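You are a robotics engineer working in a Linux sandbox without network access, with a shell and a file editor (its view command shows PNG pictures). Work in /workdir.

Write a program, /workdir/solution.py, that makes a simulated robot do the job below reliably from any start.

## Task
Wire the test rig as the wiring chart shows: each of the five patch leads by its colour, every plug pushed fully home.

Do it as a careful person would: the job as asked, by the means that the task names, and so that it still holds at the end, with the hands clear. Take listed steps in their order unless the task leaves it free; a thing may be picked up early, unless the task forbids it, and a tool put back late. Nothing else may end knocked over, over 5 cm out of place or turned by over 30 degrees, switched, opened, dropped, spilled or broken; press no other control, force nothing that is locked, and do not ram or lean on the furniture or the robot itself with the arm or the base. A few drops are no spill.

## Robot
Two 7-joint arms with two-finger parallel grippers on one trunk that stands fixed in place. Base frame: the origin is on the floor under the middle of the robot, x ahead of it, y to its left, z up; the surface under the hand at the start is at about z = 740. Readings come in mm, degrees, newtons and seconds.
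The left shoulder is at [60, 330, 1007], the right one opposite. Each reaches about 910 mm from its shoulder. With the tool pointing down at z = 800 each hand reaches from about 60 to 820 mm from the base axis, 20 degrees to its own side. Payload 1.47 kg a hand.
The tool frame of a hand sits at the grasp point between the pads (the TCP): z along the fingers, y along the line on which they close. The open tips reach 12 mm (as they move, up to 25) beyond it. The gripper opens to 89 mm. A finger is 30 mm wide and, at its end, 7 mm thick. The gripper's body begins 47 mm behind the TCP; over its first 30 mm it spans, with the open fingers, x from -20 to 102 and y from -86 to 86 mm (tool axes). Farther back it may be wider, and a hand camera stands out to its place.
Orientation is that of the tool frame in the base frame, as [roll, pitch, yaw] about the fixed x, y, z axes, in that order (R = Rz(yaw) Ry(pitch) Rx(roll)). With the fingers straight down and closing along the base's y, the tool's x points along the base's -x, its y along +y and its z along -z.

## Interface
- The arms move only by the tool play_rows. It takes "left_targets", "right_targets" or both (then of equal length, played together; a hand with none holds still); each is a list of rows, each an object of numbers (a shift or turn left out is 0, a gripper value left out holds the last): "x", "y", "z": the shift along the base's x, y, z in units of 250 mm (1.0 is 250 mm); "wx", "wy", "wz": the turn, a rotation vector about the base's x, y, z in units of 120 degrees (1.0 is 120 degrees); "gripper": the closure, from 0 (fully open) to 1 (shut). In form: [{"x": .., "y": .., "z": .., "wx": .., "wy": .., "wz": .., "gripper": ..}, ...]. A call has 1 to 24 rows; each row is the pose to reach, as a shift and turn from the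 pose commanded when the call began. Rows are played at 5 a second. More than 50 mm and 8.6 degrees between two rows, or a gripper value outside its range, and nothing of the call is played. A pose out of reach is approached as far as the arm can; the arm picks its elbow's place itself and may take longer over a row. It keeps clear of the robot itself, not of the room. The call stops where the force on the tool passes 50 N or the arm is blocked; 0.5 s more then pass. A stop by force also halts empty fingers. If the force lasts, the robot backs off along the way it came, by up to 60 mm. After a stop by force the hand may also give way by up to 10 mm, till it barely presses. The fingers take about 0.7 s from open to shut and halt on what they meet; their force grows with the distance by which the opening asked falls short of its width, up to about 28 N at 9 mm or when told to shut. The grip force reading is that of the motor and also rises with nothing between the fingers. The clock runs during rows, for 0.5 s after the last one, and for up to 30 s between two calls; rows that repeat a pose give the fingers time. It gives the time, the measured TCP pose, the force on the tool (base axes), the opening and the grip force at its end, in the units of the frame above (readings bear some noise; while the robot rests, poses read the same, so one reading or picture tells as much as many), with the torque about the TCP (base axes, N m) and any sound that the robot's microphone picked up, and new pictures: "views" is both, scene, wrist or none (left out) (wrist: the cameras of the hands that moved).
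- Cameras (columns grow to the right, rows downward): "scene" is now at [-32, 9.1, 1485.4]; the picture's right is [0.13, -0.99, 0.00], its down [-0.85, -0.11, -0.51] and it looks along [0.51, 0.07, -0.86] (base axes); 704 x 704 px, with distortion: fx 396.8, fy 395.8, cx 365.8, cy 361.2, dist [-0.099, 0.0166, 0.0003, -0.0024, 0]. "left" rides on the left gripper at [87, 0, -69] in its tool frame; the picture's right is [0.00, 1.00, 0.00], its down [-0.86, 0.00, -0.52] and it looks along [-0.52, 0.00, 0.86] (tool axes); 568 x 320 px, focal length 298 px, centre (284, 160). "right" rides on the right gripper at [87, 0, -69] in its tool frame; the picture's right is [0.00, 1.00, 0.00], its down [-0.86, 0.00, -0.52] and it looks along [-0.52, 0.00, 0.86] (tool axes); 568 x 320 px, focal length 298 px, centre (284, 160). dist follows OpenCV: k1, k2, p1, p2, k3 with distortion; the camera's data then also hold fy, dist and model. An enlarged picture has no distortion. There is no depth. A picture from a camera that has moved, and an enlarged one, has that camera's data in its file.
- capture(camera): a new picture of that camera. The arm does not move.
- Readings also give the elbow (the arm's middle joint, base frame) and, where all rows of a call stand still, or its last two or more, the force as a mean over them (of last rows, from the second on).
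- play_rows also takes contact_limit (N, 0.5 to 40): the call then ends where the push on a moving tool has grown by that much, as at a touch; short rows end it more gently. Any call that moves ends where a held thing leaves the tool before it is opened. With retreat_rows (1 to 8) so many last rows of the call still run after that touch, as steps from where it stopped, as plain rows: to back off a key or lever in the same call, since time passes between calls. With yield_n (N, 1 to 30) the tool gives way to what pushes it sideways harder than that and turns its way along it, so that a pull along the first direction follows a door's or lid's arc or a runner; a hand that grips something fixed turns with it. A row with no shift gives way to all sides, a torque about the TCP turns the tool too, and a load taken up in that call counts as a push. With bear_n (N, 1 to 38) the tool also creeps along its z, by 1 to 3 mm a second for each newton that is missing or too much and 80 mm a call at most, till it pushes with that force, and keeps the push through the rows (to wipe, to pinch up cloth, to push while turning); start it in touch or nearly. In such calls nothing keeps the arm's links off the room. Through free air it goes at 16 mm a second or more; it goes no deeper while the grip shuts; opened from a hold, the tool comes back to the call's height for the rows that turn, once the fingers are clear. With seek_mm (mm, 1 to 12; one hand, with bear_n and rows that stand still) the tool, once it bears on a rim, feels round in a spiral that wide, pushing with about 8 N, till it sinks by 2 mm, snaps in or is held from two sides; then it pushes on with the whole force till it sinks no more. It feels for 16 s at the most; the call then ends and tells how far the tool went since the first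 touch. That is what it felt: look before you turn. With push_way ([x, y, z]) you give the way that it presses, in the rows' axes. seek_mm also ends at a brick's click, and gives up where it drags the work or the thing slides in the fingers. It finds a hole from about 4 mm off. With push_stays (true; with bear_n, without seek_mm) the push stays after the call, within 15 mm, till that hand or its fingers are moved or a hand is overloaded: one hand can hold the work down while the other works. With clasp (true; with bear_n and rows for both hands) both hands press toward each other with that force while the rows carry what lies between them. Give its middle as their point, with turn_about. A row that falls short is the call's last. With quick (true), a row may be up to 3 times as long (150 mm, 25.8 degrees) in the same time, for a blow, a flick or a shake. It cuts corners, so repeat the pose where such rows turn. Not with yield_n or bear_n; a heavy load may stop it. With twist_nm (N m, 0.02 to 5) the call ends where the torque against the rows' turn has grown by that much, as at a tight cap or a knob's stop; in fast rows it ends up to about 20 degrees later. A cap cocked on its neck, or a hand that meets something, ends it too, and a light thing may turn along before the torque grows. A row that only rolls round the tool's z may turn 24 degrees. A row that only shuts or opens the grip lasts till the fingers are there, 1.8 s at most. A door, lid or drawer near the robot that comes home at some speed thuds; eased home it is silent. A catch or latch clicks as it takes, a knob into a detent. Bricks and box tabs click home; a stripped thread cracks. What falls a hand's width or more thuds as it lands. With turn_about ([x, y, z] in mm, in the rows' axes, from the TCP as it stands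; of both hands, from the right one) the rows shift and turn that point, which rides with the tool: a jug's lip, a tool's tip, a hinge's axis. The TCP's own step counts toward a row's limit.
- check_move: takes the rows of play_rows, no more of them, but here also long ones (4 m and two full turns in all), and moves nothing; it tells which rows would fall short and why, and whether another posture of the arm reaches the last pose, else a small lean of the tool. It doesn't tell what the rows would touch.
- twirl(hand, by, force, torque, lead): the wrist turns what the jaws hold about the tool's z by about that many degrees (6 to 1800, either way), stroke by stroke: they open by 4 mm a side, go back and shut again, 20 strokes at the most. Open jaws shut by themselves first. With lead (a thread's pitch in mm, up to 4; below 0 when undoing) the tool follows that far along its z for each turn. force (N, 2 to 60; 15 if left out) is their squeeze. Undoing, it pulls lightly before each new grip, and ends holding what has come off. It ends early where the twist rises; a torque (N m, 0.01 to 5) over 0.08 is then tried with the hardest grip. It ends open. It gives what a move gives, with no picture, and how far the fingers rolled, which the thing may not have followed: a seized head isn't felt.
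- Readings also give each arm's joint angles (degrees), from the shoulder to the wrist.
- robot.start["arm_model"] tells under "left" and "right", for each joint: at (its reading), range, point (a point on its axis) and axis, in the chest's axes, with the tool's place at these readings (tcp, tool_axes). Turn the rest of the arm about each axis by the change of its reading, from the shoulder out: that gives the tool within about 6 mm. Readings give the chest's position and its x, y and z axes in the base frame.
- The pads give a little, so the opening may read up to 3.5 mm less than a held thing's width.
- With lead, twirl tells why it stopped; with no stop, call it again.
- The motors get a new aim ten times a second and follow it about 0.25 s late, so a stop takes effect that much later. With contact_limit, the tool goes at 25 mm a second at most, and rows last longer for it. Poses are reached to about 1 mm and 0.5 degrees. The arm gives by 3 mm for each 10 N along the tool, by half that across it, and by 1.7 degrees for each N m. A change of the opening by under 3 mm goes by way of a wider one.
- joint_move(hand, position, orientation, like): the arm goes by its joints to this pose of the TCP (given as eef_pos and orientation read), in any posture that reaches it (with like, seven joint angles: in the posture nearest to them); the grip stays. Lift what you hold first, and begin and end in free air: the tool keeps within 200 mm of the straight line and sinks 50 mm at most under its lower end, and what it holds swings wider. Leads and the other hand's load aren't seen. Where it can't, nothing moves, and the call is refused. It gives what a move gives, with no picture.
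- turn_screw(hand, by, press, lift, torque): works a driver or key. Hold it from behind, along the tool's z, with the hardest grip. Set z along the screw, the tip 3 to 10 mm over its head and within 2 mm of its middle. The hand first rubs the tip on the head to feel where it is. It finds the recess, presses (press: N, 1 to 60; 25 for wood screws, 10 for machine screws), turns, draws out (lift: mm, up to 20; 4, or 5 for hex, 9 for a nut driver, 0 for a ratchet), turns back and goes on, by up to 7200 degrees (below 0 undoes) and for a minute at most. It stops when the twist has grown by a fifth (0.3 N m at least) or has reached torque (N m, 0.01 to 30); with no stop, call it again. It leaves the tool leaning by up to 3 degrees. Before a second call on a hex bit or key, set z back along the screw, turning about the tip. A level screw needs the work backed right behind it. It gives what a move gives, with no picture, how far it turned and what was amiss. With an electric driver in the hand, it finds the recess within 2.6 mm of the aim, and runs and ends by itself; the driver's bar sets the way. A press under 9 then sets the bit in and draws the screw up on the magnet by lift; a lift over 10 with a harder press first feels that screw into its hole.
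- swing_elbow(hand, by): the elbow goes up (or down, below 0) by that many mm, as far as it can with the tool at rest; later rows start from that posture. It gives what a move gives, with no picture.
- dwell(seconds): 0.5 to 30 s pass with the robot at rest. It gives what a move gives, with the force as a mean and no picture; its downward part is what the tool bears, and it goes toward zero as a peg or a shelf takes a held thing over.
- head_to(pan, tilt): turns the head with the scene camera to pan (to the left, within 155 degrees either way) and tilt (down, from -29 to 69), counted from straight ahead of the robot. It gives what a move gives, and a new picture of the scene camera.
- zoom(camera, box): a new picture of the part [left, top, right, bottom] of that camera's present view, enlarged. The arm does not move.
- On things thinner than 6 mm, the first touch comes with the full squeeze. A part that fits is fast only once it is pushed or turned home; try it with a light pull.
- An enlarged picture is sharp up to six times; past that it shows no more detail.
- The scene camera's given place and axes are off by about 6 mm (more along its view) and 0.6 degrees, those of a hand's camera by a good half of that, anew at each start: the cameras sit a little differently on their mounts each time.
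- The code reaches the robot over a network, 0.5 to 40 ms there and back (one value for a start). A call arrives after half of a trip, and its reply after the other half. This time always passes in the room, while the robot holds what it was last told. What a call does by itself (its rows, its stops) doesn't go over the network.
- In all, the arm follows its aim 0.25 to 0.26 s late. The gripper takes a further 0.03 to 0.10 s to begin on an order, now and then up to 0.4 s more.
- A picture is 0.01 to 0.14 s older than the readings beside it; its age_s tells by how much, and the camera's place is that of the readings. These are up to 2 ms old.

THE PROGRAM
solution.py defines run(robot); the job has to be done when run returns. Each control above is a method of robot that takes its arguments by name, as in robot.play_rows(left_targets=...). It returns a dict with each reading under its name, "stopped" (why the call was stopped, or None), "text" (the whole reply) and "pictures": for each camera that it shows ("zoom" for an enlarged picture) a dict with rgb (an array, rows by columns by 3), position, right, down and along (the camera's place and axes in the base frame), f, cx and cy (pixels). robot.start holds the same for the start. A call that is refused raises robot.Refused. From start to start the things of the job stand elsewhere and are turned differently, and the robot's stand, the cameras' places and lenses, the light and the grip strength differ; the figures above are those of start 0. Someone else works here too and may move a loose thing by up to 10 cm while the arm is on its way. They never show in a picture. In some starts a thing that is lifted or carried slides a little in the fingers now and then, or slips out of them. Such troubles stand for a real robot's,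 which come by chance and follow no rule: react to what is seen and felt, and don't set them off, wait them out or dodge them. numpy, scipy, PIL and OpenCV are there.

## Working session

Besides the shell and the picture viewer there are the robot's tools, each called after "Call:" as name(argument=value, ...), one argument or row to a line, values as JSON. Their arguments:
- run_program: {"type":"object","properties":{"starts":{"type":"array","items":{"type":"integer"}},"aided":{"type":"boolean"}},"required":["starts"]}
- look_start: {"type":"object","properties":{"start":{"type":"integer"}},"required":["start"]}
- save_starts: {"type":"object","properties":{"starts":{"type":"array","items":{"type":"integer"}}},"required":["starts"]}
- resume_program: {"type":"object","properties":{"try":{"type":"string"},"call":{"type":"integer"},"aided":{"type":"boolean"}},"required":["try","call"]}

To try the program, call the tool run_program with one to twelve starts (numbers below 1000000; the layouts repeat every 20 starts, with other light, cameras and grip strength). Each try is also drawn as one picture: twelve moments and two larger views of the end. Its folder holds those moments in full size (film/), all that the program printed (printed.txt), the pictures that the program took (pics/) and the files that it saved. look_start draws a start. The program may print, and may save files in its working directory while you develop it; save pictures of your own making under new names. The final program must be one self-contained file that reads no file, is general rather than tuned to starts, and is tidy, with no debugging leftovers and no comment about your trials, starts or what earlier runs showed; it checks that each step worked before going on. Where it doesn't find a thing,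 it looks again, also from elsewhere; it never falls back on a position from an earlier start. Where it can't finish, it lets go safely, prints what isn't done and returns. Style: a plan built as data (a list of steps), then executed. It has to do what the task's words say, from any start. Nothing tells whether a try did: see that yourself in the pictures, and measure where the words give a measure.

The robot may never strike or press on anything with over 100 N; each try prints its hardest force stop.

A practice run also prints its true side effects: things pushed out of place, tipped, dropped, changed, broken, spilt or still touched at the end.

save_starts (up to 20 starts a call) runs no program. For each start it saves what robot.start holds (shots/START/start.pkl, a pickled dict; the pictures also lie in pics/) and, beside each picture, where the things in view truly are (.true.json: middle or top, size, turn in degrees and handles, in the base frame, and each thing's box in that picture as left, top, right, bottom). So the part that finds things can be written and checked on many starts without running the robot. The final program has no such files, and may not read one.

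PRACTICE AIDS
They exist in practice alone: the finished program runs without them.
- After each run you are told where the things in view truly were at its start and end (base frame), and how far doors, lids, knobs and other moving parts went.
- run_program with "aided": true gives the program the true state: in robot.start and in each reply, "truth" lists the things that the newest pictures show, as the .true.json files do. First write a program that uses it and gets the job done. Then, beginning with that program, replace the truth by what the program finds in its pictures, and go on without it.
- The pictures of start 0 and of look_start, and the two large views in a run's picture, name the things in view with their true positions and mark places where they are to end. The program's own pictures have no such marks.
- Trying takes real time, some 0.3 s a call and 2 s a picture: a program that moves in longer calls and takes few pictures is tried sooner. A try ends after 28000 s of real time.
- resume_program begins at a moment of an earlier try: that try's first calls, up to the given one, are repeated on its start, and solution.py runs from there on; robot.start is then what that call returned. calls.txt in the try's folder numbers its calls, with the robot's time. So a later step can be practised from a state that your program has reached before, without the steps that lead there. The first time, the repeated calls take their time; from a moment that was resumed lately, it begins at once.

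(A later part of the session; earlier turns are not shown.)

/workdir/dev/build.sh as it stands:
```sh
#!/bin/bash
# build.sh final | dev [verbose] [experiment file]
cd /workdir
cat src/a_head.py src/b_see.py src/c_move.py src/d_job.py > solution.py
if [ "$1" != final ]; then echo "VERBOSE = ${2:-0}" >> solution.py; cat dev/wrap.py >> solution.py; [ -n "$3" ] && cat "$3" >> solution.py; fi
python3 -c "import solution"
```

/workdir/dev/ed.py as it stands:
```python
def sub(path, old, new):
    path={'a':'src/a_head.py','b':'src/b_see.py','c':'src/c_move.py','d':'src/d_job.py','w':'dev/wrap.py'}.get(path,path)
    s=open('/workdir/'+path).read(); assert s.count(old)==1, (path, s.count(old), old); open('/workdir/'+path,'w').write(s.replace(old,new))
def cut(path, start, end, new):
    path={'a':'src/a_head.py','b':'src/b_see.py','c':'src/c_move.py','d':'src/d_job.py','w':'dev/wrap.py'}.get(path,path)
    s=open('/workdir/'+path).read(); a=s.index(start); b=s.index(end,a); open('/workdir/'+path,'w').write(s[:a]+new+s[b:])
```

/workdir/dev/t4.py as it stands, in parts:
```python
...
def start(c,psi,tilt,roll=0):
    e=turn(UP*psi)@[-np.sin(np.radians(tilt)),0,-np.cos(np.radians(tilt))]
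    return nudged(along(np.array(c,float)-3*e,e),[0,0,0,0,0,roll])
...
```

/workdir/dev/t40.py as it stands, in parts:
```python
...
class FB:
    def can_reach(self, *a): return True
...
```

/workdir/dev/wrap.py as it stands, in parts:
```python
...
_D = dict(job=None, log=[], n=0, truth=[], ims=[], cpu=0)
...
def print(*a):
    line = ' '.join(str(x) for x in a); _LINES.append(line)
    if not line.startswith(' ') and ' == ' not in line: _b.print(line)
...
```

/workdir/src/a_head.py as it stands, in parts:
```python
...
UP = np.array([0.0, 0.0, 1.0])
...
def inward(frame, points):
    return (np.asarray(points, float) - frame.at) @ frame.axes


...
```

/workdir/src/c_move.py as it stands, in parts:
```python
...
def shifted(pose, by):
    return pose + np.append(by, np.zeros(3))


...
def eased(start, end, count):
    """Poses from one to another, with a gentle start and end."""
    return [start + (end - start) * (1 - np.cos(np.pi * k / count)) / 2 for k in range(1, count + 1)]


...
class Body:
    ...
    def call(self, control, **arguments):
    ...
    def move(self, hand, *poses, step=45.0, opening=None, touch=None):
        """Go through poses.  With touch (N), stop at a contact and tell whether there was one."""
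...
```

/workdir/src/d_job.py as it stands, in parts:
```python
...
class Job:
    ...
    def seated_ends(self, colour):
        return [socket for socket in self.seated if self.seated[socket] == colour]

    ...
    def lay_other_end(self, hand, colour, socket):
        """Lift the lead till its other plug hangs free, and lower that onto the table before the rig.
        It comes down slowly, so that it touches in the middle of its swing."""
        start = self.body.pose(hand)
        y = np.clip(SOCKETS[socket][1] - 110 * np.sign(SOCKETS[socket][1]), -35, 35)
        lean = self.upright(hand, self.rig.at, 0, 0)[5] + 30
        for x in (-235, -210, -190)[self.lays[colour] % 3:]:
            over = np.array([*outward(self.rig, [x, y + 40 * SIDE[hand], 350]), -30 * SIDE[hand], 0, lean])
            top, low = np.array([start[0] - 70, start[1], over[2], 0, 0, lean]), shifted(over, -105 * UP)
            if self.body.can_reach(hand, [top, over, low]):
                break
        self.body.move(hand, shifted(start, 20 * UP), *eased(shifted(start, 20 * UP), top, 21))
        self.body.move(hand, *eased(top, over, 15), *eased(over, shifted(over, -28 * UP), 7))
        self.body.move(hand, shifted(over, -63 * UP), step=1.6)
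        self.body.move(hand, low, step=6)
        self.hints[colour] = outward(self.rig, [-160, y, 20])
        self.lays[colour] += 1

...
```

```bash
cd /workdir; for d in runs/037_*; do echo $d; grep "trace\|^connect\|  grip\|probe\|pressed\|way in" $d/dev.txt | cut -c1-200; done
```

```text
runs/037_start153
  trace yellow laid ([-223.0, -38.0, 15.0], 31)
  way in right yaw 0 gate rise 10 cramp 0
  grip #19 c[450.1, -124.7, 840.2] psi 179 tilt 3.4 roll 0 [0.85 0.85] true [([450.0, -124.0, 840.0], -91.0, 3)] held [-9.2 -0.2 26.5] slant 63.6 anchors [[-0.4, 0.1, 0.0], [-0.0, -0.4, 0.0]]
   probe False [-0.1  0.4 -7. ]
   pressed 20 clearance 5.2 True sunk 9.2 F [-6.2, -6.5, 19.8] T [-0.2, -0.2, -0.14]
   pressed 20 clearance 5.1 True sunk 0.1 F [-6.9, -4.3, 20.8] T [-0.17, -0.26, -0.07]
  trace yellow end ([-148.0, -69.0, 15.0], 59)
  trace upright True
  trace yellow put ([-172.0, -144.0, 13.0], 65)
  trace would take (60, array([  2., -27.,  31.]))
  way in right yaw 0 gate rise 10 cramp 0
  grip #32 c[480.4, -5.1, 842.1] psi 41 tilt 0.2 roll 33 [0.91 0.72] true [([481.0, -5.0, 841.0], -91.0, 1)] held [ 1.1 -0.3 24.9] slant 29.8 anchors [[-1.4, -0.1, 0.0], [0.0, -0.4, 0.0]]
   probe False [ 0.1  0.  -6.7]
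   pressed 20 clearance 3.1 True sunk 9.1 F [-5.8, -6.9, 19.9] T [-0.26, -0.22, -0.15]
   pressed 20 clearance 3.0 True sunk 0.1 F [-5.7, -6.0, 19.8] T [-0.22, -0.32, -0.15]
  trace yellow end ([22.0, -44.0, 67.0], 0)
  trace red laid ([-152.0, 28.0, 26.0], 25)
  way in left yaw 0 gate rise 10 cramp 0
  grip #38 c[450.8, 211.9, 861.7] psi -27 tilt 1.1 roll -25 [0.94 0.91] true [([451.0, 212.0, 861.0], -91.0, 1)] held [-8.2 -0.  27.1] slant 59.1 anchors [[0.3, 0.2, -0.0], [-0.5, -2.3, -0.0]]
   probe False [ 0.3  0.6 -8.7]
   pressed 20 clearance 4.0 True sunk 8.0 F [-5.8, 3.2, 18.5] T [0.1, -0.23, 0.1]
   pressed 20 clearance 4.0 True sunk 0.0 F [-3.8, 4.1, 19.6] T [0.11, -0.26, 0.06]
  trace red end ([-125.0, 80.0, 20.0], 48)
  trace upright False
  trace red put ([-125.0, 80.0, 20.0], 48)
  trace would take (60, array([53., 14., 13.]))
  way in left yaw 0 gate rise 10 cramp 0
  grip #50 c[481.1, 86.1, 842.5] psi -7 tilt 2.2 roll -6 [0.91 0.81] true [([481.0, 87.0, 842.0], 90.0, 3)] held [ 1.7 -0.4 24.7] slant 27.8 anchors [[0.0, 0.0, 0.0], [-0.3, -0.6, 0.0]]
   probe False [-0.  -0.4 -7.8]
   pressed 20 clearance 3.1 True sunk 8.2 F [-8.6, 4.7, 18.9] T [0.14, -0.17, 0.1]
   pressed 20 clearance 2.9 True sunk 0.2 F [-5.0, 2.9, 18.5] T [0.08, -0.28, 0.05]
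  trace red end ([22.0, 48.0, 67.0], 0)
connect black SUPPLY -: the plug left the fingers
  trace black laid ([-145.0, 12.0, 25.0], 31)
  way in left yaw 0 gate rise 10 cramp 0
  grip #62 c[449.1, 164.7, 861.2] psi -2 tilt 9.0 roll -1 [0.95 0.93] true [([449.0, 165.0, 861.0], -91.0, 9)] held [-7.4 -0.2 25.6] slant 51.2 anchors [[0.2, 0.4, 0.0], [-0.2, -1.0, 0.0]]
   probe False [-0.2  0.3 -8.6]
   pressed 20 clearance 0.6 True sunk 8.2 F [-7.3, 4.1, 18.8] T [0.11, -0.21, 0.08]
   pressed 20 clearance 5.6 True sunk 0.7 F [-7.2, 5.5, 19.8] T [0.15, -0.26, 0.09]
   pressed 22 clearance 5.4 True sunk 0.2 F [-5.8, 3.6, 22.1] T [0.08, -0.36, 0.07]
  trace black end ([-123.0, 61.0, 17.0], 54)
  trace upright True
  trace black put ([-192.0, 106.0, 13.0], 64)
  trace would take (60, array([27., 18., 33.]))
  way in left yaw 15 gate rise 10 cramp 0
  grip #75 c[446.3, 87.8, 841.8] psi -89 tilt 0.4 roll -5 [0.87 0.95] true [([447.0, 88.0, 841.0], 106.0, 1)] held [ 1.8 -0.3 25. ] slant 30.0 anchors [[0.0, 0.0, 0.0], [-0.3, -0.6, 0.0]]
   probe False [-0.2 -0.2 -6.9]
   pressed 20 clearance 3.0 True sunk 9.6 F [-3.5, 2.5, 19.2] T [0.21, -0.18, 0.08]
   pressed 20 clearance 2.9 True sunk 0.1 F [-5.0, 2.9, 18.9] T [0.17, -0.21, 0.07]
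  trace black end ([-13.0, 48.0, 67.0], 0)
  trace blue laid ([-153.0, 7.0, 26.0], 25)
  way in right yaw 0 gate rise 10 cramp 0
  grip #81 c[411.4, -74.0, 840.9] psi -2 tilt 3.8 roll -1 [0.95 0.89] true [([412.0, -74.0, 841.0], -91.0, 4)] held [-8.8 -0.2 25.7] slant 56.3 anchors [[-0.5, 0.3, -0.0], [-0.1, -1.2, 0.0]]
   probe False [-0.3  0.4 -7.7]
   pressed 20 clearance 1.7 True sunk 8.9 F [-3.1, -4.7, 19.3] T [-0.14, -0.25, -0.09]
   pressed 20 clearance 1.6 True sunk 0.1 F [-3.0, -5.6, 19.8] T [-0.14, -0.28, -0.11]
  trace blue end ([-126.0, -30.0, 18.0], 53)
  trace upright True
  trace blue put ([-190.0, -94.0, 12.0], 67)
  trace would take (60, array([15., 18., 35.]))
  way in right yaw 0 gate rise 10 cramp 0
  grip #94 c[428.6, -6.1, 842.7] psi 0 tilt 3.2 roll 1 [0.77 0.79] true [([429.0, -6.0, 842.0], 179.0, 3)] held [-0.7 -0.1 22.6] slant 27.1 anchors [[-2.1, -0.2, 0.0], [0.1, -1.3, -0.0]]
   probe False [-0.1  0.4 -8.7]
   pressed 20 clearance 0.3 True sunk 6.8 F [-3.6, -7.1, 19.6] T [-0.2, -0.2, -0.16]
   pressed 20 clearance 5.9 True sunk 0.7 F [-5.9, -6.4, 21.1] T [-0.25, -0.11, -0.17]
   pressed 22 clearance 5.7 True sunk 0.3 F [-3.6, -4.7, 21.8] T [-0.2, -0.23, -0.09]
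  trace blue end ([-30.0, -44.0, 67.0], 0)
  trace green laid ([-180.0, 24.0, 25.0], 31)
  way in left yaw 0 gate rise 10 cramp 0
  grip #100 c[414.9, 187.0, 861.9] psi 167 tilt 2.7 roll -13 [0.95 0.9 ] true [([415.0, 187.0, 862.0], -90.0, 3)] held [-8.4 -0.1 26.7] slant 62.6 anchors [[0.2, 0.1, 0.0], [-0.3, -1.6, -0.0]]
   probe False [-0.2  0.3 -8.8]
   pressed 20 clearance 4.9 True sunk 7.8 F [-4.6, 4.3, 20.1] T [0.11, -0.21, 0.09]
   pressed 20 clearance 4.8 True sunk 0.1 F [-3.9, 3.1, 19.5] T [0.1, -0.26, 0.1]
  trace green end ([-127.0, 63.0, 18.0], 53)
  trace upright True
  trace green put ([-171.0, 132.0, 14.0], 63)
  trace would take (60, array([-4., 35., 27.]))
  way in left yaw 0 gate rise 10 cramp 0
  grip #113 c[411.9, 51.6, 842.0] psi -178 tilt 2.2 roll 2 [0.92 0.86] true [([412.0, 52.0, 841.0], -89.0, 2)] held [ 0.5 -0.4 25.1] slant 32.0 anchors [[0.0, 0.0, 0.0], [-0.2, -0.9, 0.0]]
   probe False [ 0.5 -0.5 -8.7]
   pressed 20 clearance 2.7 True sunk 7.4 F [-4.4, 6.3, 18.9] T [0.18, -0.28, 0.13]
   pressed 20 clearance 2.7 True sunk 0.0 F [-5.3, 4.7, 19.8] T [0.16, -0.34, 0.12]
  trace green end ([-47.0, 12.0, 67.0], 0)
runs/037_start168
  trace yellow laid ([-160.0, -15.0, 24.0], 30)
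  way in right yaw 0 gate rise 10 cramp 0
  grip #19 c[450.0, -118.9, 841.8] psi 179 tilt 0.6 roll -3 [0.86 0.87] true [([451.0, -119.0, 841.0], -89.0, 1)] held [-9.1  0.1 27. ] slant 60.6 anchors [[-0.3, 0.1, 0.0], [-0.0, -0.1, -0.0]]
   probe False [-0.1  0.2 -7.4]
   pressed 20 clearance 4.4 True sunk 8.9 F [-6.1, -4.4, 18.7] T [-0.12, -0.11, -0.06]
   pressed 20 clearance 4.3 True sunk 0.1 F [-4.8, -4.1, 18.9] T [-0.15, -0.18, -0.08]
  trace yellow end ([-137.0, -48.0, 12.0], 64)
  trace upright True
  trace yellow put ([-174.0, -142.0, 12.0], 66)
  trace would take (60, array([  2., -27.,  30.]))
  way in right yaw 0 gate rise 10 cramp 0
  grip #32 c[480.8, 0.3, 841.6] psi 159 tilt 2.2 roll -22 [0.91 0.76] true [([482.0, 0.0, 841.0], -89.0, 1)] held [ 1.  -0.1 26.3] slant 32.2 anchors [[0.6, 0.2, 0.0], [0.3, -1.0, -0.0]]
   probe False [ 0.4 -0.3 -7.5]
   pressed 20 clearance 3.2 True sunk 9.0 F [-7.8, -7.5, 21.7] T [-0.33, -0.23, -0.17]
   pressed 20 clearance 3.1 True sunk 0.2 F [-2.5, -3.4, 20.5] T [-0.29, -0.28, -0.09]
  trace yellow end ([23.0, -44.0, 66.0], 0)
  trace red laid ([-154.0, 2.0, 24.0], 31)
  way in left yaw 0 gate rise 10 cramp 0
  grip #38 c[442.1, 218.3, 862.7] psi -173 tilt 2.0 roll 7 [0.91 0.91] true [([443.0, 218.0, 862.0], -90.0, 2)] held [-8.4  0.2 25.1] slant 62.0 anchors [[0.2, -0.2, 0.0], [0.8, 2.1, 0.0]]
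   probe True [ 0.3  0.4 -6.8]
   pressed 20 clearance 3.8 True sunk 9.5 F [-10.1, 5.1, 19.0] T [0.19, -0.04, 0.12]
   pressed 20 clearance 3.6 True sunk 0.2 F [-7.1, 2.6, 18.7] T [0.1, -0.12, 0.07]
  trace red end ([-135.0, 34.0, 12.0], 64)
  trace upright True
  trace red put ([-194.0, 145.0, 10.0], 71)
  trace would take (52, array([ 2., -0., 38.]))
  way in left yaw 15 gate rise 10 cramp 0
  grip #51 c[478.2, 94.3, 842.5] psi -155 tilt 3.9 roll 10 [0.93 0.92] true [([479.0, 94.0, 842.0], 107.0, 4)] held [ 0.2  0.7 25.9] slant 34.0 anchors [[0.0, 0.0, 0.0], [0.5, 0.7, 0.0]]
   probe False [ 0.1  0.1 -8.4]
   pressed 20 clearance 2.7 True sunk 8.0 F [-5.4, 5.6, 18.2] T [0.25, -0.1, 0.16]
   pressed 20 clearance 2.7 True sunk 0.0 F [-6.6, 4.9, 20.0] T [0.24, -0.15, 0.15]
  trace red end ([23.0, 48.0, 66.0], 0)
  trace black laid ([-153.0, 21.0, 24.0], 29)
  way in left yaw 0 gate rise 10 cramp 0
  grip #57 c[441.8, 167.7, 862.2] psi 12 tilt 0.7 roll 11 [0.95 0.9 ] true [([443.0, 168.0, 862.0], -90.0, 0)] held [-7.   0.2 24. ] slant 59.1 anchors [[0.1, 0.1, 0.0], [0.7, 1.4, -0.0]]
   probe True [-0.1  0.1 -3.3]
   pressed 20 clearance 2.8 True sunk 12.7 F [-9.8, 5.8, 19.5] T [0.14, -0.02, 0.08]
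   pressed 20 clearance 2.6 True sunk 0.2 F [-7.8, 4.6, 20.1] T [0.1, -0.13, 0.06]
  trace black end ([-101.0, 68.0, 12.0], 67)
  trace upright True
  trace black put ([-98.0, 71.0, 17.0], 69)
  trace would take None
connect black BRIDGE DC -: the black plug has to be laid down afresh
  way in left yaw 15 gate rise 10 cramp 37
  grip #76 c[445.2, 93.6, 841.7] psi 19 tilt 4.4 roll 2 [0.89 0.79] true [([446.0, 94.0, 841.0], -164.0, 4)] held [ 0.9  0.2 24.1] slant 25.8 anchors [[0.0, 0.0, 0.0], [0.4, 0.8, 0.0]]
   probe False [ 0.1 -0.  -8.6]
   pressed 20 clearance 1.6 True sunk 7.5 F [-4.7, 3.8, 19.5] T [0.24, -0.15, 0.09]
   pressed 20 clearance 1.6 True sunk 0.1 F [-2.7, 3.7, 20.4] T [0.2, -0.25, 0.11]
  trace black end ([-12.0, 48.0, 66.0], 1)
  trace blue laid ([-158.0, 4.0, 25.0], 26)
  way in right yaw 0 gate rise 10 cramp 0
  grip #82 c[411.2, -68.2, 843.9] psi 136 tilt 0.8 roll 42 [0.92 0.88] true [([412.0, -68.0, 843.0], -89.0, 1)] held [-8.8 -0.1 24.8] slant 60.7 anchors [[-0.5, 0.1, 0.0], [0.1, -0.5, 0.0]]
   probe False [-0.3  0.2 -7.7]
   pressed 20 clearance 2.8 True sunk 8.5 F [-5.0, -6.2, 19.7] T [-0.16, -0.12, -0.13]
   pressed 20 clearance 2.8 True sunk 0.0 F [-4.3, -5.1, 19.5] T [-0.15, -0.12, -0.12]
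  trace blue end ([-123.0, -33.0, 17.0], 52)
  trace upright True
  trace blue put ([-184.0, -97.0, 11.0], 67)
  trace would take (60, array([14.,  9., 37.]))
  way in right yaw 0 gate rise 10 cramp 0
  grip #95 c[427.3, 0.5, 841.9] psi 161 tilt 0.5 roll -22 [0.96 0.95] true [([428.0, 1.0, 841.0], -179.0, 1)] held [ 1.2 -0.1 24.3] slant 30.9 anchors [[-0.8, 0.1, 0.0], [0.2, -0.8, 0.0]]
   probe False [-0.   0.  -7.5]
   pressed 20 clearance 2.4 True sunk 8.8 F [-6.3, -6.3, 20.0] T [-0.24, -0.13, -0.15]
   pressed 20 clearance 2.4 True sunk 0.1 F [-5.0, -5.9, 21.5] T [-0.26, -0.13, -0.1]
  trace blue end ([-29.0, -44.0, 66.0], 1)
  trace green laid ([-160.0, 13.0, 24.0], 28)
  way in left yaw 0 gate rise 10 cramp 0
  grip #101 c[405.7, 192.4, 862.7] psi 17 tilt 2.6 roll 16 [0.81 0.94] true [([407.0, 192.0, 862.0], -89.0, 2)] held [-8.3 -0.1 24.4] slant 57.5 anchors [[-0.1, 0.1, 0.0], [0.4, 2.3, 0.0]]
   probe False [-0.  -0.3 -7.5]
   pressed 20 clearance 1.6 True sunk 8.8 F [-8.8, 3.4, 18.6] T [0.03, -0.1, 0.06]
   pressed 20 clearance 1.5 True sunk 0.1 F [-4.1, 2.7, 16.6] T [0.05, -0.21, 0.07]
  trace green end ([-120.0, 45.0, 17.0], 53)
  trace upright True
  trace green put ([-167.0, 133.0, 13.0], 63)
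  trace would take (60, array([-4., 36., 29.]))
  way in left yaw 0 gate rise 10 cramp 0
  grip #114 c[409.5, 55.5, 843.0] psi 59 tilt 0.2 roll -43 [0.84 0.88] true [([410.0, 55.0, 842.0], -90.0, 1)] held [ 1.4  0.  24.4] slant 30.3 anchors [[0.0, 0.0, 0.0], [0.2, 1.3, 0.0]]
   probe False [ 0.2  0.1 -7.8]
   pressed 20 clearance 2.6 True sunk 8.4 F [-4.5, 4.7, 19.4] T [0.21, -0.21, 0.12]
   pressed 20 clearance 2.6 True sunk 0.0 F [-4.0, 5.5, 20.7] T [0.2, -0.21, 0.13]
  trace green end ([-47.0, 12.0, 66.0], 1)
runs/037_start177
  trace yellow laid ([-159.0, -19.0, 25.0], 27)
  way in right yaw 15 gate rise 10 cramp 0
  grip #19 c[446.4, -274.8, 841.3] psi 172 tilt 2.1 roll 8 [0.89 0.96] true [([447.0, -276.0, 841.0], -106.0, 2)] held [-9.8  0.7 25.7] slant 62.2 anchors [[-0.3, 0.3, 0.0], [0.3, -0.7, -0.0]]
   probe False [-0.1 -0.3 -8. ]
   pressed 20 clearance 3.2 True sunk 8.5 F [-7.5, -0.8, 20.2] T [-0.17, -0.15, -0.08]
   pressed 20 clearance 3.1 True sunk 0.1 F [-5.0, -1.7, 20.7] T [-0.18, -0.19, -0.09]
  trace yellow end ([-125.0, -52.0, 15.0], 60)
  trace upright True
  trace yellow put ([-174.0, -142.0, 13.0], 64)
  trace would take (60, array([26., 26., 28.]))
  way in right yaw 15 gate rise 70 cramp 0
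  grip #32 c[480.8, -155.0, 841.2] psi -13 tilt 4.1 roll 3 [0.66 0.96] true [([482.0, -156.0, 841.0], 164.0, 3)] held [ 0.3  0.7 25.8] slant 25.9 anchors [[-0.2, 0.3, -0.0], [0.2, -0.8, -0.0]]
   probe False [-0.7 -0.2 -8.6]
   pressed 20 clearance 1.5 True sunk 8.0 F [-6.7, -2.9, 18.5] T [-0.19, -0.13, -0.08]
   pressed 20 clearance 1.5 True sunk 0.1 F [-5.6, -3.3, 19.8] T [-0.16, -0.22, -0.09]
  trace yellow end ([22.0, -45.0, 67.0], 0)
  trace red laid ([-153.0, 45.0, 25.0], 28)
  way in left yaw 0 gate rise 10 cramp 0
  grip #38 c[449.6, 62.4, 862.8] psi 167 tilt 0.5 roll -14 [0.93 0.91] true [([450.0, 62.0, 863.0], -91.0, 2)] held [-7.4  0.6 25.4] slant 60.6 anchors [[0.3, 0.4, 0.0], [0.0, 0.0, 0.0]]
   probe True [ 0.1 -0.5 -6.3]
   pressed 20 clearance 3.7 True sunk 10.2 F [-6.9, 8.0, 19.3] T [0.21, -0.13, 0.13]
   pressed 20 clearance 3.6 True sunk 0.1 F [-6.2, 5.9, 19.7] T [0.15, -0.14, 0.11]
  trace red end ([-127.0, 82.0, 20.0], 48)
  trace upright True
  trace red put ([-192.0, 147.0, 14.0], 63)
  trace would take (60, array([ -1., -35.,  25.]))
  way in left yaw 0 gate rise 10 cramp 14
  grip #51 c[479.5, -62.3, 842.4] psi -3 tilt 2.8 roll -2 [0.92 0.8 ] true [([480.0, -63.0, 841.0], 179.0, 3)] held [ 1.1  0.4 23.3] slant 27.3 anchors [[0.0, 0.0, 0.0], [-0.3, 0.1, 0.0]]
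   probe False [ 0.2 -0.8 -7.5]
   pressed 20 clearance 1.8 True sunk 8.4 F [-6.7, 5.8, 21.9] T [0.21, -0.19, 0.11]
   pressed 20 clearance 1.9 True sunk 0.0 F [-3.3, 4.4, 19.8] T [0.16, -0.17, 0.07]
  trace red end ([22.0, 47.0, 67.0], 0)
  trace black laid ([-140.0, -0.0, 26.0], 25)
  way in left yaw 0 gate rise 10 cramp 0
  grip #57 c[446.7, 13.1, 862.4] psi -2 tilt 9.3 roll -0 [0.93 0.96] true [([447.0, 12.0, 862.0], -91.0, 9)] held [-8.4  0.9 23.1] slant 50.6 anchors [[-0.0, 0.4, 0.0], [-0.4, 0.2, 0.0]]
   probe False [-0.3  0.  -7.5]
   pressed 20 clearance -0.3 True sunk 7.2 F [-5.4, 5.8, 20.4] T [0.28, -0.01, 0.09]
   pressed 20 clearance 4.5 True sunk 1.8 F [-3.7, 8.1, 20.0] T [0.23, -0.28, 0.16]
   pressed 22 clearance 4.4 True sunk 0.1 F [-2.9, 6.3, 22.2] T [0.2, -0.32, 0.15]
  trace black end ([-106.0, 64.0, 12.0], 72)
  trace upright True
  trace black put ([-194.0, 106.0, 13.0], 66)
  trace would take (60, array([  1., -26.,  30.]))
  way in left yaw 0 gate rise 10 cramp 0
  grip #70 c[444.1, -63.8, 842.2] psi 2 tilt 3.1 roll 3 [0.88 0.92] true [([445.0, -64.0, 842.0], 179.0, 3)] held [ 2.6  0.5 23.2] slant 27.0 anchors [[0.0, 0.0, 0.0], [-0.3, 0.0, 0.0]]
   probe False [-0.3 -0.4 -8.3]
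   pressed 20 clearance 3.0 True sunk 7.7 F [-5.6, 4.8, 19.5] T [0.12, -0.17, 0.1]
   pressed 20 clearance 3.0 True sunk 0.1 F [-3.9, 2.6, 20.5] T [0.11, -0.18, 0.05]
  trace black end ([-13.0, 47.0, 67.0], 0)
  trace blue laid ([-152.0, 3.0, 26.0], 26)
  way in right yaw 30 gate rise 10 cramp 0
  grip #76 c[409.3, -222.1, 842.5] psi -21 tilt 2.9 roll 11 [0.93 1.  ] true [([410.0, -223.0, 842.0], -121.0, 2)] held [-8.   0.5 25.9] slant 57.1 anchors [[-0.3, 0.2, 0.0], [0.4, -1.2, 0.0]]
   probe True [-0.4  0.  -6.5]
   pressed 20 clearance 2.7 True sunk 10.0 F [-9.1, -5.5, 22.0] T [-0.38, -0.09, -0.19]
   pressed 20 clearance 2.7 True sunk 0.0 F [-7.7, -4.7, 20.4] T [-0.31, -0.12, -0.14]
  trace blue end ([-113.0, -35.0, 19.0], 49)
  trace upright False
  trace blue put ([-113.0, -35.0, 19.0], 49)
  trace would take (52, array([-3., 22.,  7.]))
  way in right yaw 15 gate rise 10 cramp 19
  grip #88 c[427.9, -154.2, 841.5] psi 143 tilt 0.8 roll -23 [0.96 0.65] true [([428.0, -155.0, 841.0], 163.0, 1)] held [ 1.7  0.6 24.1] slant 30.8 anchors [[-0.6, 0.3, 0.0], [0.4, -1.5, 0.0]]
   probe False [-0.2  0.  -7.8]
   pressed 20 clearance 2.8 True sunk 8.4 F [-5.8, -4.6, 18.9] T [-0.2, -0.16, -0.13]
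   pressed 20 clearance 2.7 True sunk 0.1 F [-5.6, -4.9, 20.3] T [-0.18, -0.17, -0.1]
  trace blue end ([-30.0, -44.0, 67.0], 0)
  trace green laid ([-156.0, 19.0, 25.0], 30)
  way in left yaw 0 gate rise 10 cramp 0
  grip #94 c[413.6, 36.8, 861.2] psi -3 tilt 6.4 roll -1 [0.91 0.94] true [([414.0, 36.0, 861.0], -91.0, 6)] held [-9.9  0.9 25.4] slant 54.1 anchors [[-0.1, 0.3, 0.0], [-0.6, -0.6, -0.0]]
   probe False [ 0.2  0.2 -7.7]
   pressed 20 clearance 0.5 True sunk 8.4 F [-5.2, 5.7, 18.7] T [0.14, -0.26, 0.11]
   pressed 20 clearance 6.9 True sunk 0.4 F [-4.9, 9.1, 21.9] T [0.23, -0.31, 0.19]
  trace green end ([-121.0, 50.0, 18.0], 52)
  trace upright True
  trace green put ([-162.0, 136.0, 14.0], 63)
  trace would take (60, array([-10.,  35.,  28.]))
  way in left yaw 0 gate rise 10 cramp 0
  grip #107 c[408.9, -99.0, 841.5] psi 168 tilt 0.8 roll -12 [0.96 0.92] true [([410.0, -99.0, 841.0], -91.0, 0)] held [ 2.7  0.4 23.9] slant 30.8 anchors [[0.0, 0.0, 0.0], [-0.5, -0.6, 0.0]]
   probe False [-0.1 -0.7 -7.5]
   pressed 20 clearance 3.7 True sunk 8.5 F [-5.2, 4.0, 19.9] T [0.15, -0.22, 0.12]
   pressed 20 clearance 3.6 True sunk 0.1 F [-4.6, 3.7, 19.2] T [0.11, -0.25, 0.08]
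  trace green end ([-47.0, 11.0, 67.0], 0)
runs/037_start179
  trace yellow laid ([-143.0, -30.0, 24.0], 31)
  way in right yaw 15 gate rise 10 cramp 0
  grip #19 c[400.2, -179.4, 841.9] psi 176 tilt 0.6 roll 11 [0.88 0.91] true [([400.0, -179.0, 842.0], -106.0, 1)] held [-9.3 -0.3 26.2] slant 61.0 anchors [[-0.5, 0.0, 0.0], [-0.0, -0.2, -0.0]]
   probe False [-0.  -0.1 -7.9]
   pressed 20 clearance 3.6 True sunk 8.6 F [-5.9, -5.5, 18.9] T [-0.26, -0.09, -0.16]
   pressed 20 clearance 3.6 True sunk 0.0 F [-4.4, -4.0, 19.3] T [-0.19, -0.13, -0.12]
  trace yellow end ([-122.0, -52.0, 15.0], 59)
  trace upright True
  trace yellow put ([-175.0, -140.0, 13.0], 64)
  trace would take (60, array([26., 27., 30.]))
  way in right yaw 0 gate rise 10 cramp 10
  grip #32 c[433.6, -60.1, 842.3] psi 44 tilt 1.6 roll 43 [0.85 0.58] true [([433.0, -60.0, 842.0], 179.0, 1)] held [ 0.7 -0.5 25.7] slant 29.0 anchors [[-1.5, -0.3, 0.0], [0.2, -0.8, 0.0]]
   probe False [ 0.1 -0.  -8.4]
   pressed 20 clearance 2.8 True sunk 7.5 F [-5.3, -7.4, 18.8] T [-0.32, -0.13, -0.13]
   pressed 20 clearance 2.8 True sunk 0.0 F [-1.8, -5.3, 18.7] T [-0.2, -0.18, -0.09]
  trace yellow end ([22.0, -44.0, 67.0], 1)
  trace red laid ([-179.0, 24.0, 22.0], 41)
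  way in left yaw 0 gate rise 10 cramp 0
  grip #38 c[401.5, 157.2, 861.1] psi -150 tilt 0.4 roll 35 [0.94 0.85] true [([401.0, 157.0, 861.0], -91.0, 1)] held [-8.3 -0.1 25.2] slant 60.7 anchors [[0.4, -0.1, 0.0], [0.3, -0.4, 0.0]]
   probe False [ 0.1  0.3 -8.1]
   pressed 20 clearance 2.9 True sunk 8.4 F [-7.3, 5.4, 19.5] T [0.16, -0.07, 0.1]
   pressed 20 clearance 2.8 True sunk 0.1 F [-5.2, 3.9, 20.7] T [0.15, -0.14, 0.08]
  trace red end ([-161.0, 53.0, 13.0], 64)
  trace upright True
  trace red put ([-195.0, 144.0, 10.0], 73)
  trace would take (52, array([ 2., -0., 41.]))
  way in left yaw 0 gate rise 10 cramp 0
  grip #51 c[436.4, 32.4, 841.5] psi -177 tilt 8.8 roll 3 [0.69 0.88] true [([436.0, 32.0, 841.0], 90.0, 9)] held [-0.   0.2 27.5] slant 39.1 anchors [[3.1, -0.2, -0.0], [0.1, -0.3, -0.0]]
   probe False [ 0.5  0.3 -8.2]
   pressed 20 clearance 3.9 True sunk 8.6 F [-6.8, 5.9, 20.8] T [0.21, -0.15, 0.15]
   pressed 20 clearance 3.8 True sunk 0.1 F [-5.1, 5.4, 21.8] T [0.19, -0.18, 0.1]
  trace red end ([22.0, 48.0, 67.0], 0)
  trace black laid ([-151.0, 0.0, 26.0], 26)
  way in left yaw 0 gate rise 10 cramp 0
  grip #57 c[401.0, 108.0, 862.1] psi -21 tilt 0.6 roll -19 [0.91 0.88] true [([401.0, 108.0, 862.0], -90.0, 0)] held [-9.3  0.2 25.7] slant 59.2 anchors [[0.7, -0.0, -0.0], [0.3, -0.4, 0.0]]
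   probe False [-0.1  0.4 -7.8]
   pressed 20 clearance 2.7 True sunk 8.5 F [-6.3, 3.6, 19.2] T [0.11, -0.14, 0.1]
   pressed 20 clearance 2.6 True sunk 0.1 F [-6.0, 3.7, 21.9] T [0.13, -0.13, 0.1]
  trace black end ([-102.0, 68.0, 13.0], 67)
  trace upright True
  trace black put ([-194.0, 105.0, 13.0], 65)
  trace would take (60, array([  2., -27.,  31.]))
  way in left yaw 0 gate rise 10 cramp 53
  grip #70 c[398.0, 33.2, 843.0] psi 25 tilt 1.2 roll 24 [0.88 0.93] true [([398.0, 33.0, 843.0], 178.0, 1)] held [ 0.5 -0.1 25. ] slant 28.6 anchors [[3.1, -0.3, 0.0], [0.1, -0.4, 0.0]]
   probe False [ 0.1  0.2 -8.5]
   pressed 20 clearance 1.8 True sunk 7.9 F [-4.6, 4.1, 19.5] T [0.17, -0.22, 0.1]
   pressed 20 clearance 1.8 True sunk 0.0 F [-5.0, 5.1, 20.2] T [0.17, -0.2, 0.04]
  trace black end ([-14.0, 48.0, 67.0], 1)
  trace blue laid ([-154.0, 4.0, 25.0], 27)
  way in right yaw 15 gate rise 10 cramp 0
  grip #76 c[361.3, -126.5, 842.1] psi -20 tilt 1.2 roll -3 [0.93 0.99] true [([362.0, -127.0, 842.0], -106.0, 1)] held [-9.3 -0.2 25.8] slant 59.3 anchors [[-0.9, 0.4, 0.0], [-0.3, -0.0, 0.0]]
   probe False [-0.4  0.5 -6.8]
   pressed 20 clearance 3.0 True sunk 9.2 F [-5.8, -3.9, 18.8] T [-0.17, -0.06, -0.09]
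   pressed 20 clearance 2.9 True sunk 0.1 F [-5.1, -5.2, 19.4] T [-0.2, -0.16, -0.12]
  trace blue end ([-127.0, -29.0, 18.0], 53)
  trace upright True
  trace blue put ([-188.0, -94.0, 13.0], 66)
  trace would take (60, array([14., 18., 33.]))
  way in right yaw 0 gate rise 10 cramp 0
  grip #89 c[380.9, -60.0, 842.0] psi 59 tilt 0.8 roll -33 [0.8  0.93] true [([381.0, -60.0, 841.0], 178.0, 1)] held [ 1.4 -0.4 25.7] slant 29.7 anchors [[-2.9, -0.2, 0.0], [-0.2, -0.4, -0.0]]
   probe False [ 0.2  0.1 -8.3]
   pressed 20 clearance 3.4 True sunk 7.8 F [-5.9, -6.0, 20.7] T [-0.2, -0.16, -0.17]
   pressed 20 clearance 3.4 True sunk 0.0 F [-2.7, -4.3, 19.6] T [-0.18, -0.22, -0.1]
  trace blue end ([-30.0, -43.0, 67.0], 1)
  trace green laid ([-161.0, 17.0, 25.0], 28)
  way in left yaw 0 gate rise 10 cramp 0
  grip #95 c[365.5, 133.0, 861.6] psi 152 tilt 1.1 roll -28 [0.93 0.86] true [([365.0, 133.0, 861.0], -91.0, 1)] held [-8.8 -0.3 27.3] slant 60.8 anchors [[0.4, -0.0, 0.0], [0.1, -1.4, -0.0]]
   probe False [ 0.4 -0.3 -7.7]
   pressed 20 clearance 5.1 True sunk 8.4 F [-5.2, 6.7, 19.3] T [0.22, -0.08, 0.15]
   pressed 20 clearance 5.0 True sunk 0.1 F [-5.9, 6.1, 21.5] T [0.15, -0.16, 0.1]
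  trace green end ([-124.0, 49.0, 18.0], 53)
  trace upright True
  trace green put ([-148.0, 134.0, 16.0], 57)
  trace would take (60, array([-11.,  32.,  18.]))
  way in left yaw 0 gate rise 10 cramp 0
  grip #108 c[362.5, -1.9, 843.1] psi -4 tilt 1.6 roll -4 [0.95 0.85] true [([362.0, -2.0, 843.0], -90.0, 1)] held [ 2.  -0.  25.8] slant 28.4 anchors [[0.0, 0.0, 0.0], [-0.1, -0.6, 0.0]]
   probe False [ 0.   0.2 -7.9]
   pressed 20 clearance 3.8 True sunk 8.1 F [-5.6, 5.5, 19.9] T [0.18, -0.13, 0.16]
   pressed 20 clearance 3.7 True sunk 0.1 F [-5.5, 6.0, 20.7] T [0.16, -0.15, 0.14]
  trace green end ([-48.0, 12.0, 67.0], 1)
```

```bash
cd /workdir; sed -n '/trace black end (\[-101/,/way in/p' runs/037_start168/dev.txt | cut -c1-260
```

```text
  trace black end ([-101.0, 68.0, 12.0], 67)
  stereo #59 black [297.0, 56.0, 761.0] true [([356.0, 111.0, 753.0], 143.0, 67), ([445.0, 168.0, 827.0], -89.0, 0)]
     found c[355.8, 111.9, 752.3] psi 11 tilt 63.5 roll 11 [0.78, 0.82] clutter 0.022
  refit #61 c[356.5, 112.1, 752.7] psi 10 tilt 63.2 roll 9 [0.77] true [([356.0, 111.0, 753.0], 143.0, 67)]
  closed left pose [357.0, 116.0, 778.0, 6.0, -9.0, -12.0] nominal [ 3.7  0.  23.9] held [ 2.2  0.  25.5] w 14.3 true [([356.0, 111.0, 753.0], 146.0, 67)]
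  trace upright True
408.9 call 261 == recover () cpu 62
408.9 call 261 == put_down ('left',) cpu 62
    411.2 l n21 [357.4, 114.5, 882.7, 5.6, -9.0, -12.4] F [0.4, -0.7, -0.1] w 0.0 23.3 q [55, -23, -21, 158, -19, 30, -123] el 1294 stopped in row 9 (left hand): the held thing left the tool
414.0 call 264 == park ('left',) cpu 62
  trace black put ([-98.0, 71.0, 17.0], 69)
417.3 call 267 == look_round () cpu 62
  rig now [457.6  44.5 740.6] 0.74
  stereo #65 black [359.0, 111.0, 752.0] true [([359.0, 114.0, 758.0], -179.0, 69), ([445.0, 168.0, 827.0], -89.0, 0)]
     found c[358.6, 114.1, 759.0] psi 8 tilt 72.3 roll -2 [0.78, 0.86] clutter 0.011
  trace would take None
429.7 call 278 == connect ('black', 'BRIDGE DC -') cpu 75
429.7 call 278 == park ('left',) cpu 75
  stereo #67 black [361.0, 115.0, 760.0] true [([359.0, 114.0, 758.0], -179.0, 69), ([445.0, 168.0, 827.0], -89.0, 0)]
     found c[358.5, 114.0, 758.8] psi 9 tilt 72.2 roll -1 [0.79, 0.89] clutter 0.015
  refit #69 c[359.2, 114.1, 759.2] psi 9 tilt 72.1 roll 1 [0.88] true [([359.0, 114.0, 758.0], -179.0, 69)]
    462.8 l n5 [365.3, 113.8, 782.5, 8.7, 0.0, -3.0] F [-0.5, 0.1, 0.2] w 30.5 0.0 q [65, 3, -28, 151, -2, 25, -134] el 1295 stopped in row 5 (left hand): touch
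  closed left pose [365.0, 115.0, 782.0, 9.0, -0.0, -3.0] nominal [ 4.2  0.  21.9] held [ 4.3  0.  22.3] w 13.4 true [([359.0, 113.0, 759.0], -167.0, 69)]
  after BRIDGE DC - [444.   92.3 795.6] [([359.0, 113.0, 759.0], -167.0, 69), ([445.0, 168.0, 827.0], -89.0, 0)]
connect black BRIDGE DC -: the black plug has to be laid down afresh
463.9 call 292 == recover () cpu 82
463.9 call 292 == put_down ('left',) cpu 82
    472.2 l n14 [277.3, 146.8, 770.8, 15.1, 0.1, 10.2] F [0.6, 1.2, 2.1] w 12.8 28.8 q [69, -6, -34, 161, 8, 31, -136] el 1303 stopped in row 14 (left hand): touch
476.9 call 298 == park ('left',) cpu 82
480.2 call 300 == connect ('black', 'BRIDGE DC -') cpu 82
480.2 call 300 == look_round () cpu 82
  rig now [457.6  44.5 740.6] 0.74
  stereo #73 black [264.0, 145.0, 752.0] true [([264.0, 145.0, 753.0], 133.0, 64), ([445.0, 168.0, 827.0], -89.0, 0)]
     found c[262.9, 145.4, 754.2] psi 18 tilt 63.9 roll 39 [0.95, 0.9] clutter 0.018
  refit #75 c[262.6, 146.0, 753.5] psi 17 tilt 63.5 roll 31 [0.87] true [([264.0, 145.0, 753.0], 133.0, 64)]
  closed left pose [266.0, 158.0, 778.0, 3.0, -27.0, 0.0] nominal [ 1.7  0.  25.6] held [ 2.4  0.  24.2] w 13.2 true [([264.0, 145.0, 753.0], 142.0, 65)]
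  way in left yaw 15 gate rise 10 cramp 37
```

```bash
cd /workdir/dev; python3 - <<'EOF'
from ed import *
sub('d', """            top, low = np.array([start[0] - 70, start[1], over[2], 0, 0, lean]), shifted(over, -105 * UP)
            if self.body.can_reach(hand, [top, over, low]):
                break
        self.body.move(hand, shifted(start, 20 * UP), *eased(shifted(start, 20 * UP), top, 21))
        self.body.move(hand, *eased(top, over, 15), *eased(over, shifted(over, -28 * UP), 7))
        self.body.move(hand, shifted(over, -63 * UP), step=1.6)
        self.body.move(hand, low, step=6)
""", """            near, landed, low = (shifted(over, self.rig.axes @ by) for by in ((0, 0, -28), (8, 0, -60), (55, 0, -100)))
            if self.body.can_reach(hand, [top, over, low]):
                break
        self.body.move(hand, shifted(start, 20 * UP), *eased(shifted(start, 20 * UP), top, 21))
        self.body.move(hand, *eased(top, over, 15), *eased(over, near, 7))
        self.body.move(hand, landed, step=1.6)
        self.body.move(hand, low, step=8)
""")
sub('d', """        for x in (-235, -210, -190)[self.lays""", """        top = np.array([start[0] - 70, start[1], self.rig.at[2] + 350, 0, 0, lean])
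        for x in (-235, -210, -190)[self.lays""")
EOF
cd ..; cat > dev/e14.py <<'EOF'
def _trace(job, colour, label):
    job.body.call('zoom', camera='scene', box=[0, 0, 704, 704])
    T = [(inward(job.rig, t['centre']).round(0).astype(int).tolist(), t.get('tilt')) for t in _D['reply'].get('truth', []) if t['name'] == colour + ' banana plug']
    L = [inward(job.rig, t['centre']).round(0).astype(int).tolist() for t in _D['reply'].get('truth', []) if t['name'] == colour + ' patch lead']
    print('  trace', colour, label, min(T, key=lambda t: t[0][2]) if T else None, L)
def _after(name, label, cond=lambda s: True):
    f0 = getattr(Job, name)
    def f(self, hand, colour, socket):
        c = cond(self); r = f0(self, hand, colour, socket)
        if c: _trace(self, colour, label)
        return r
    setattr(Job, name, f)
first = lambda s: not s.seated_ends(s.colour)
_after('lay_other_end', 'laid'); _after('clear_cable', 'hover'); _after('push_home', 'home', first)
EOF
dev/build.sh dev 0 dev/e14.py
```

```text
(no output)
```

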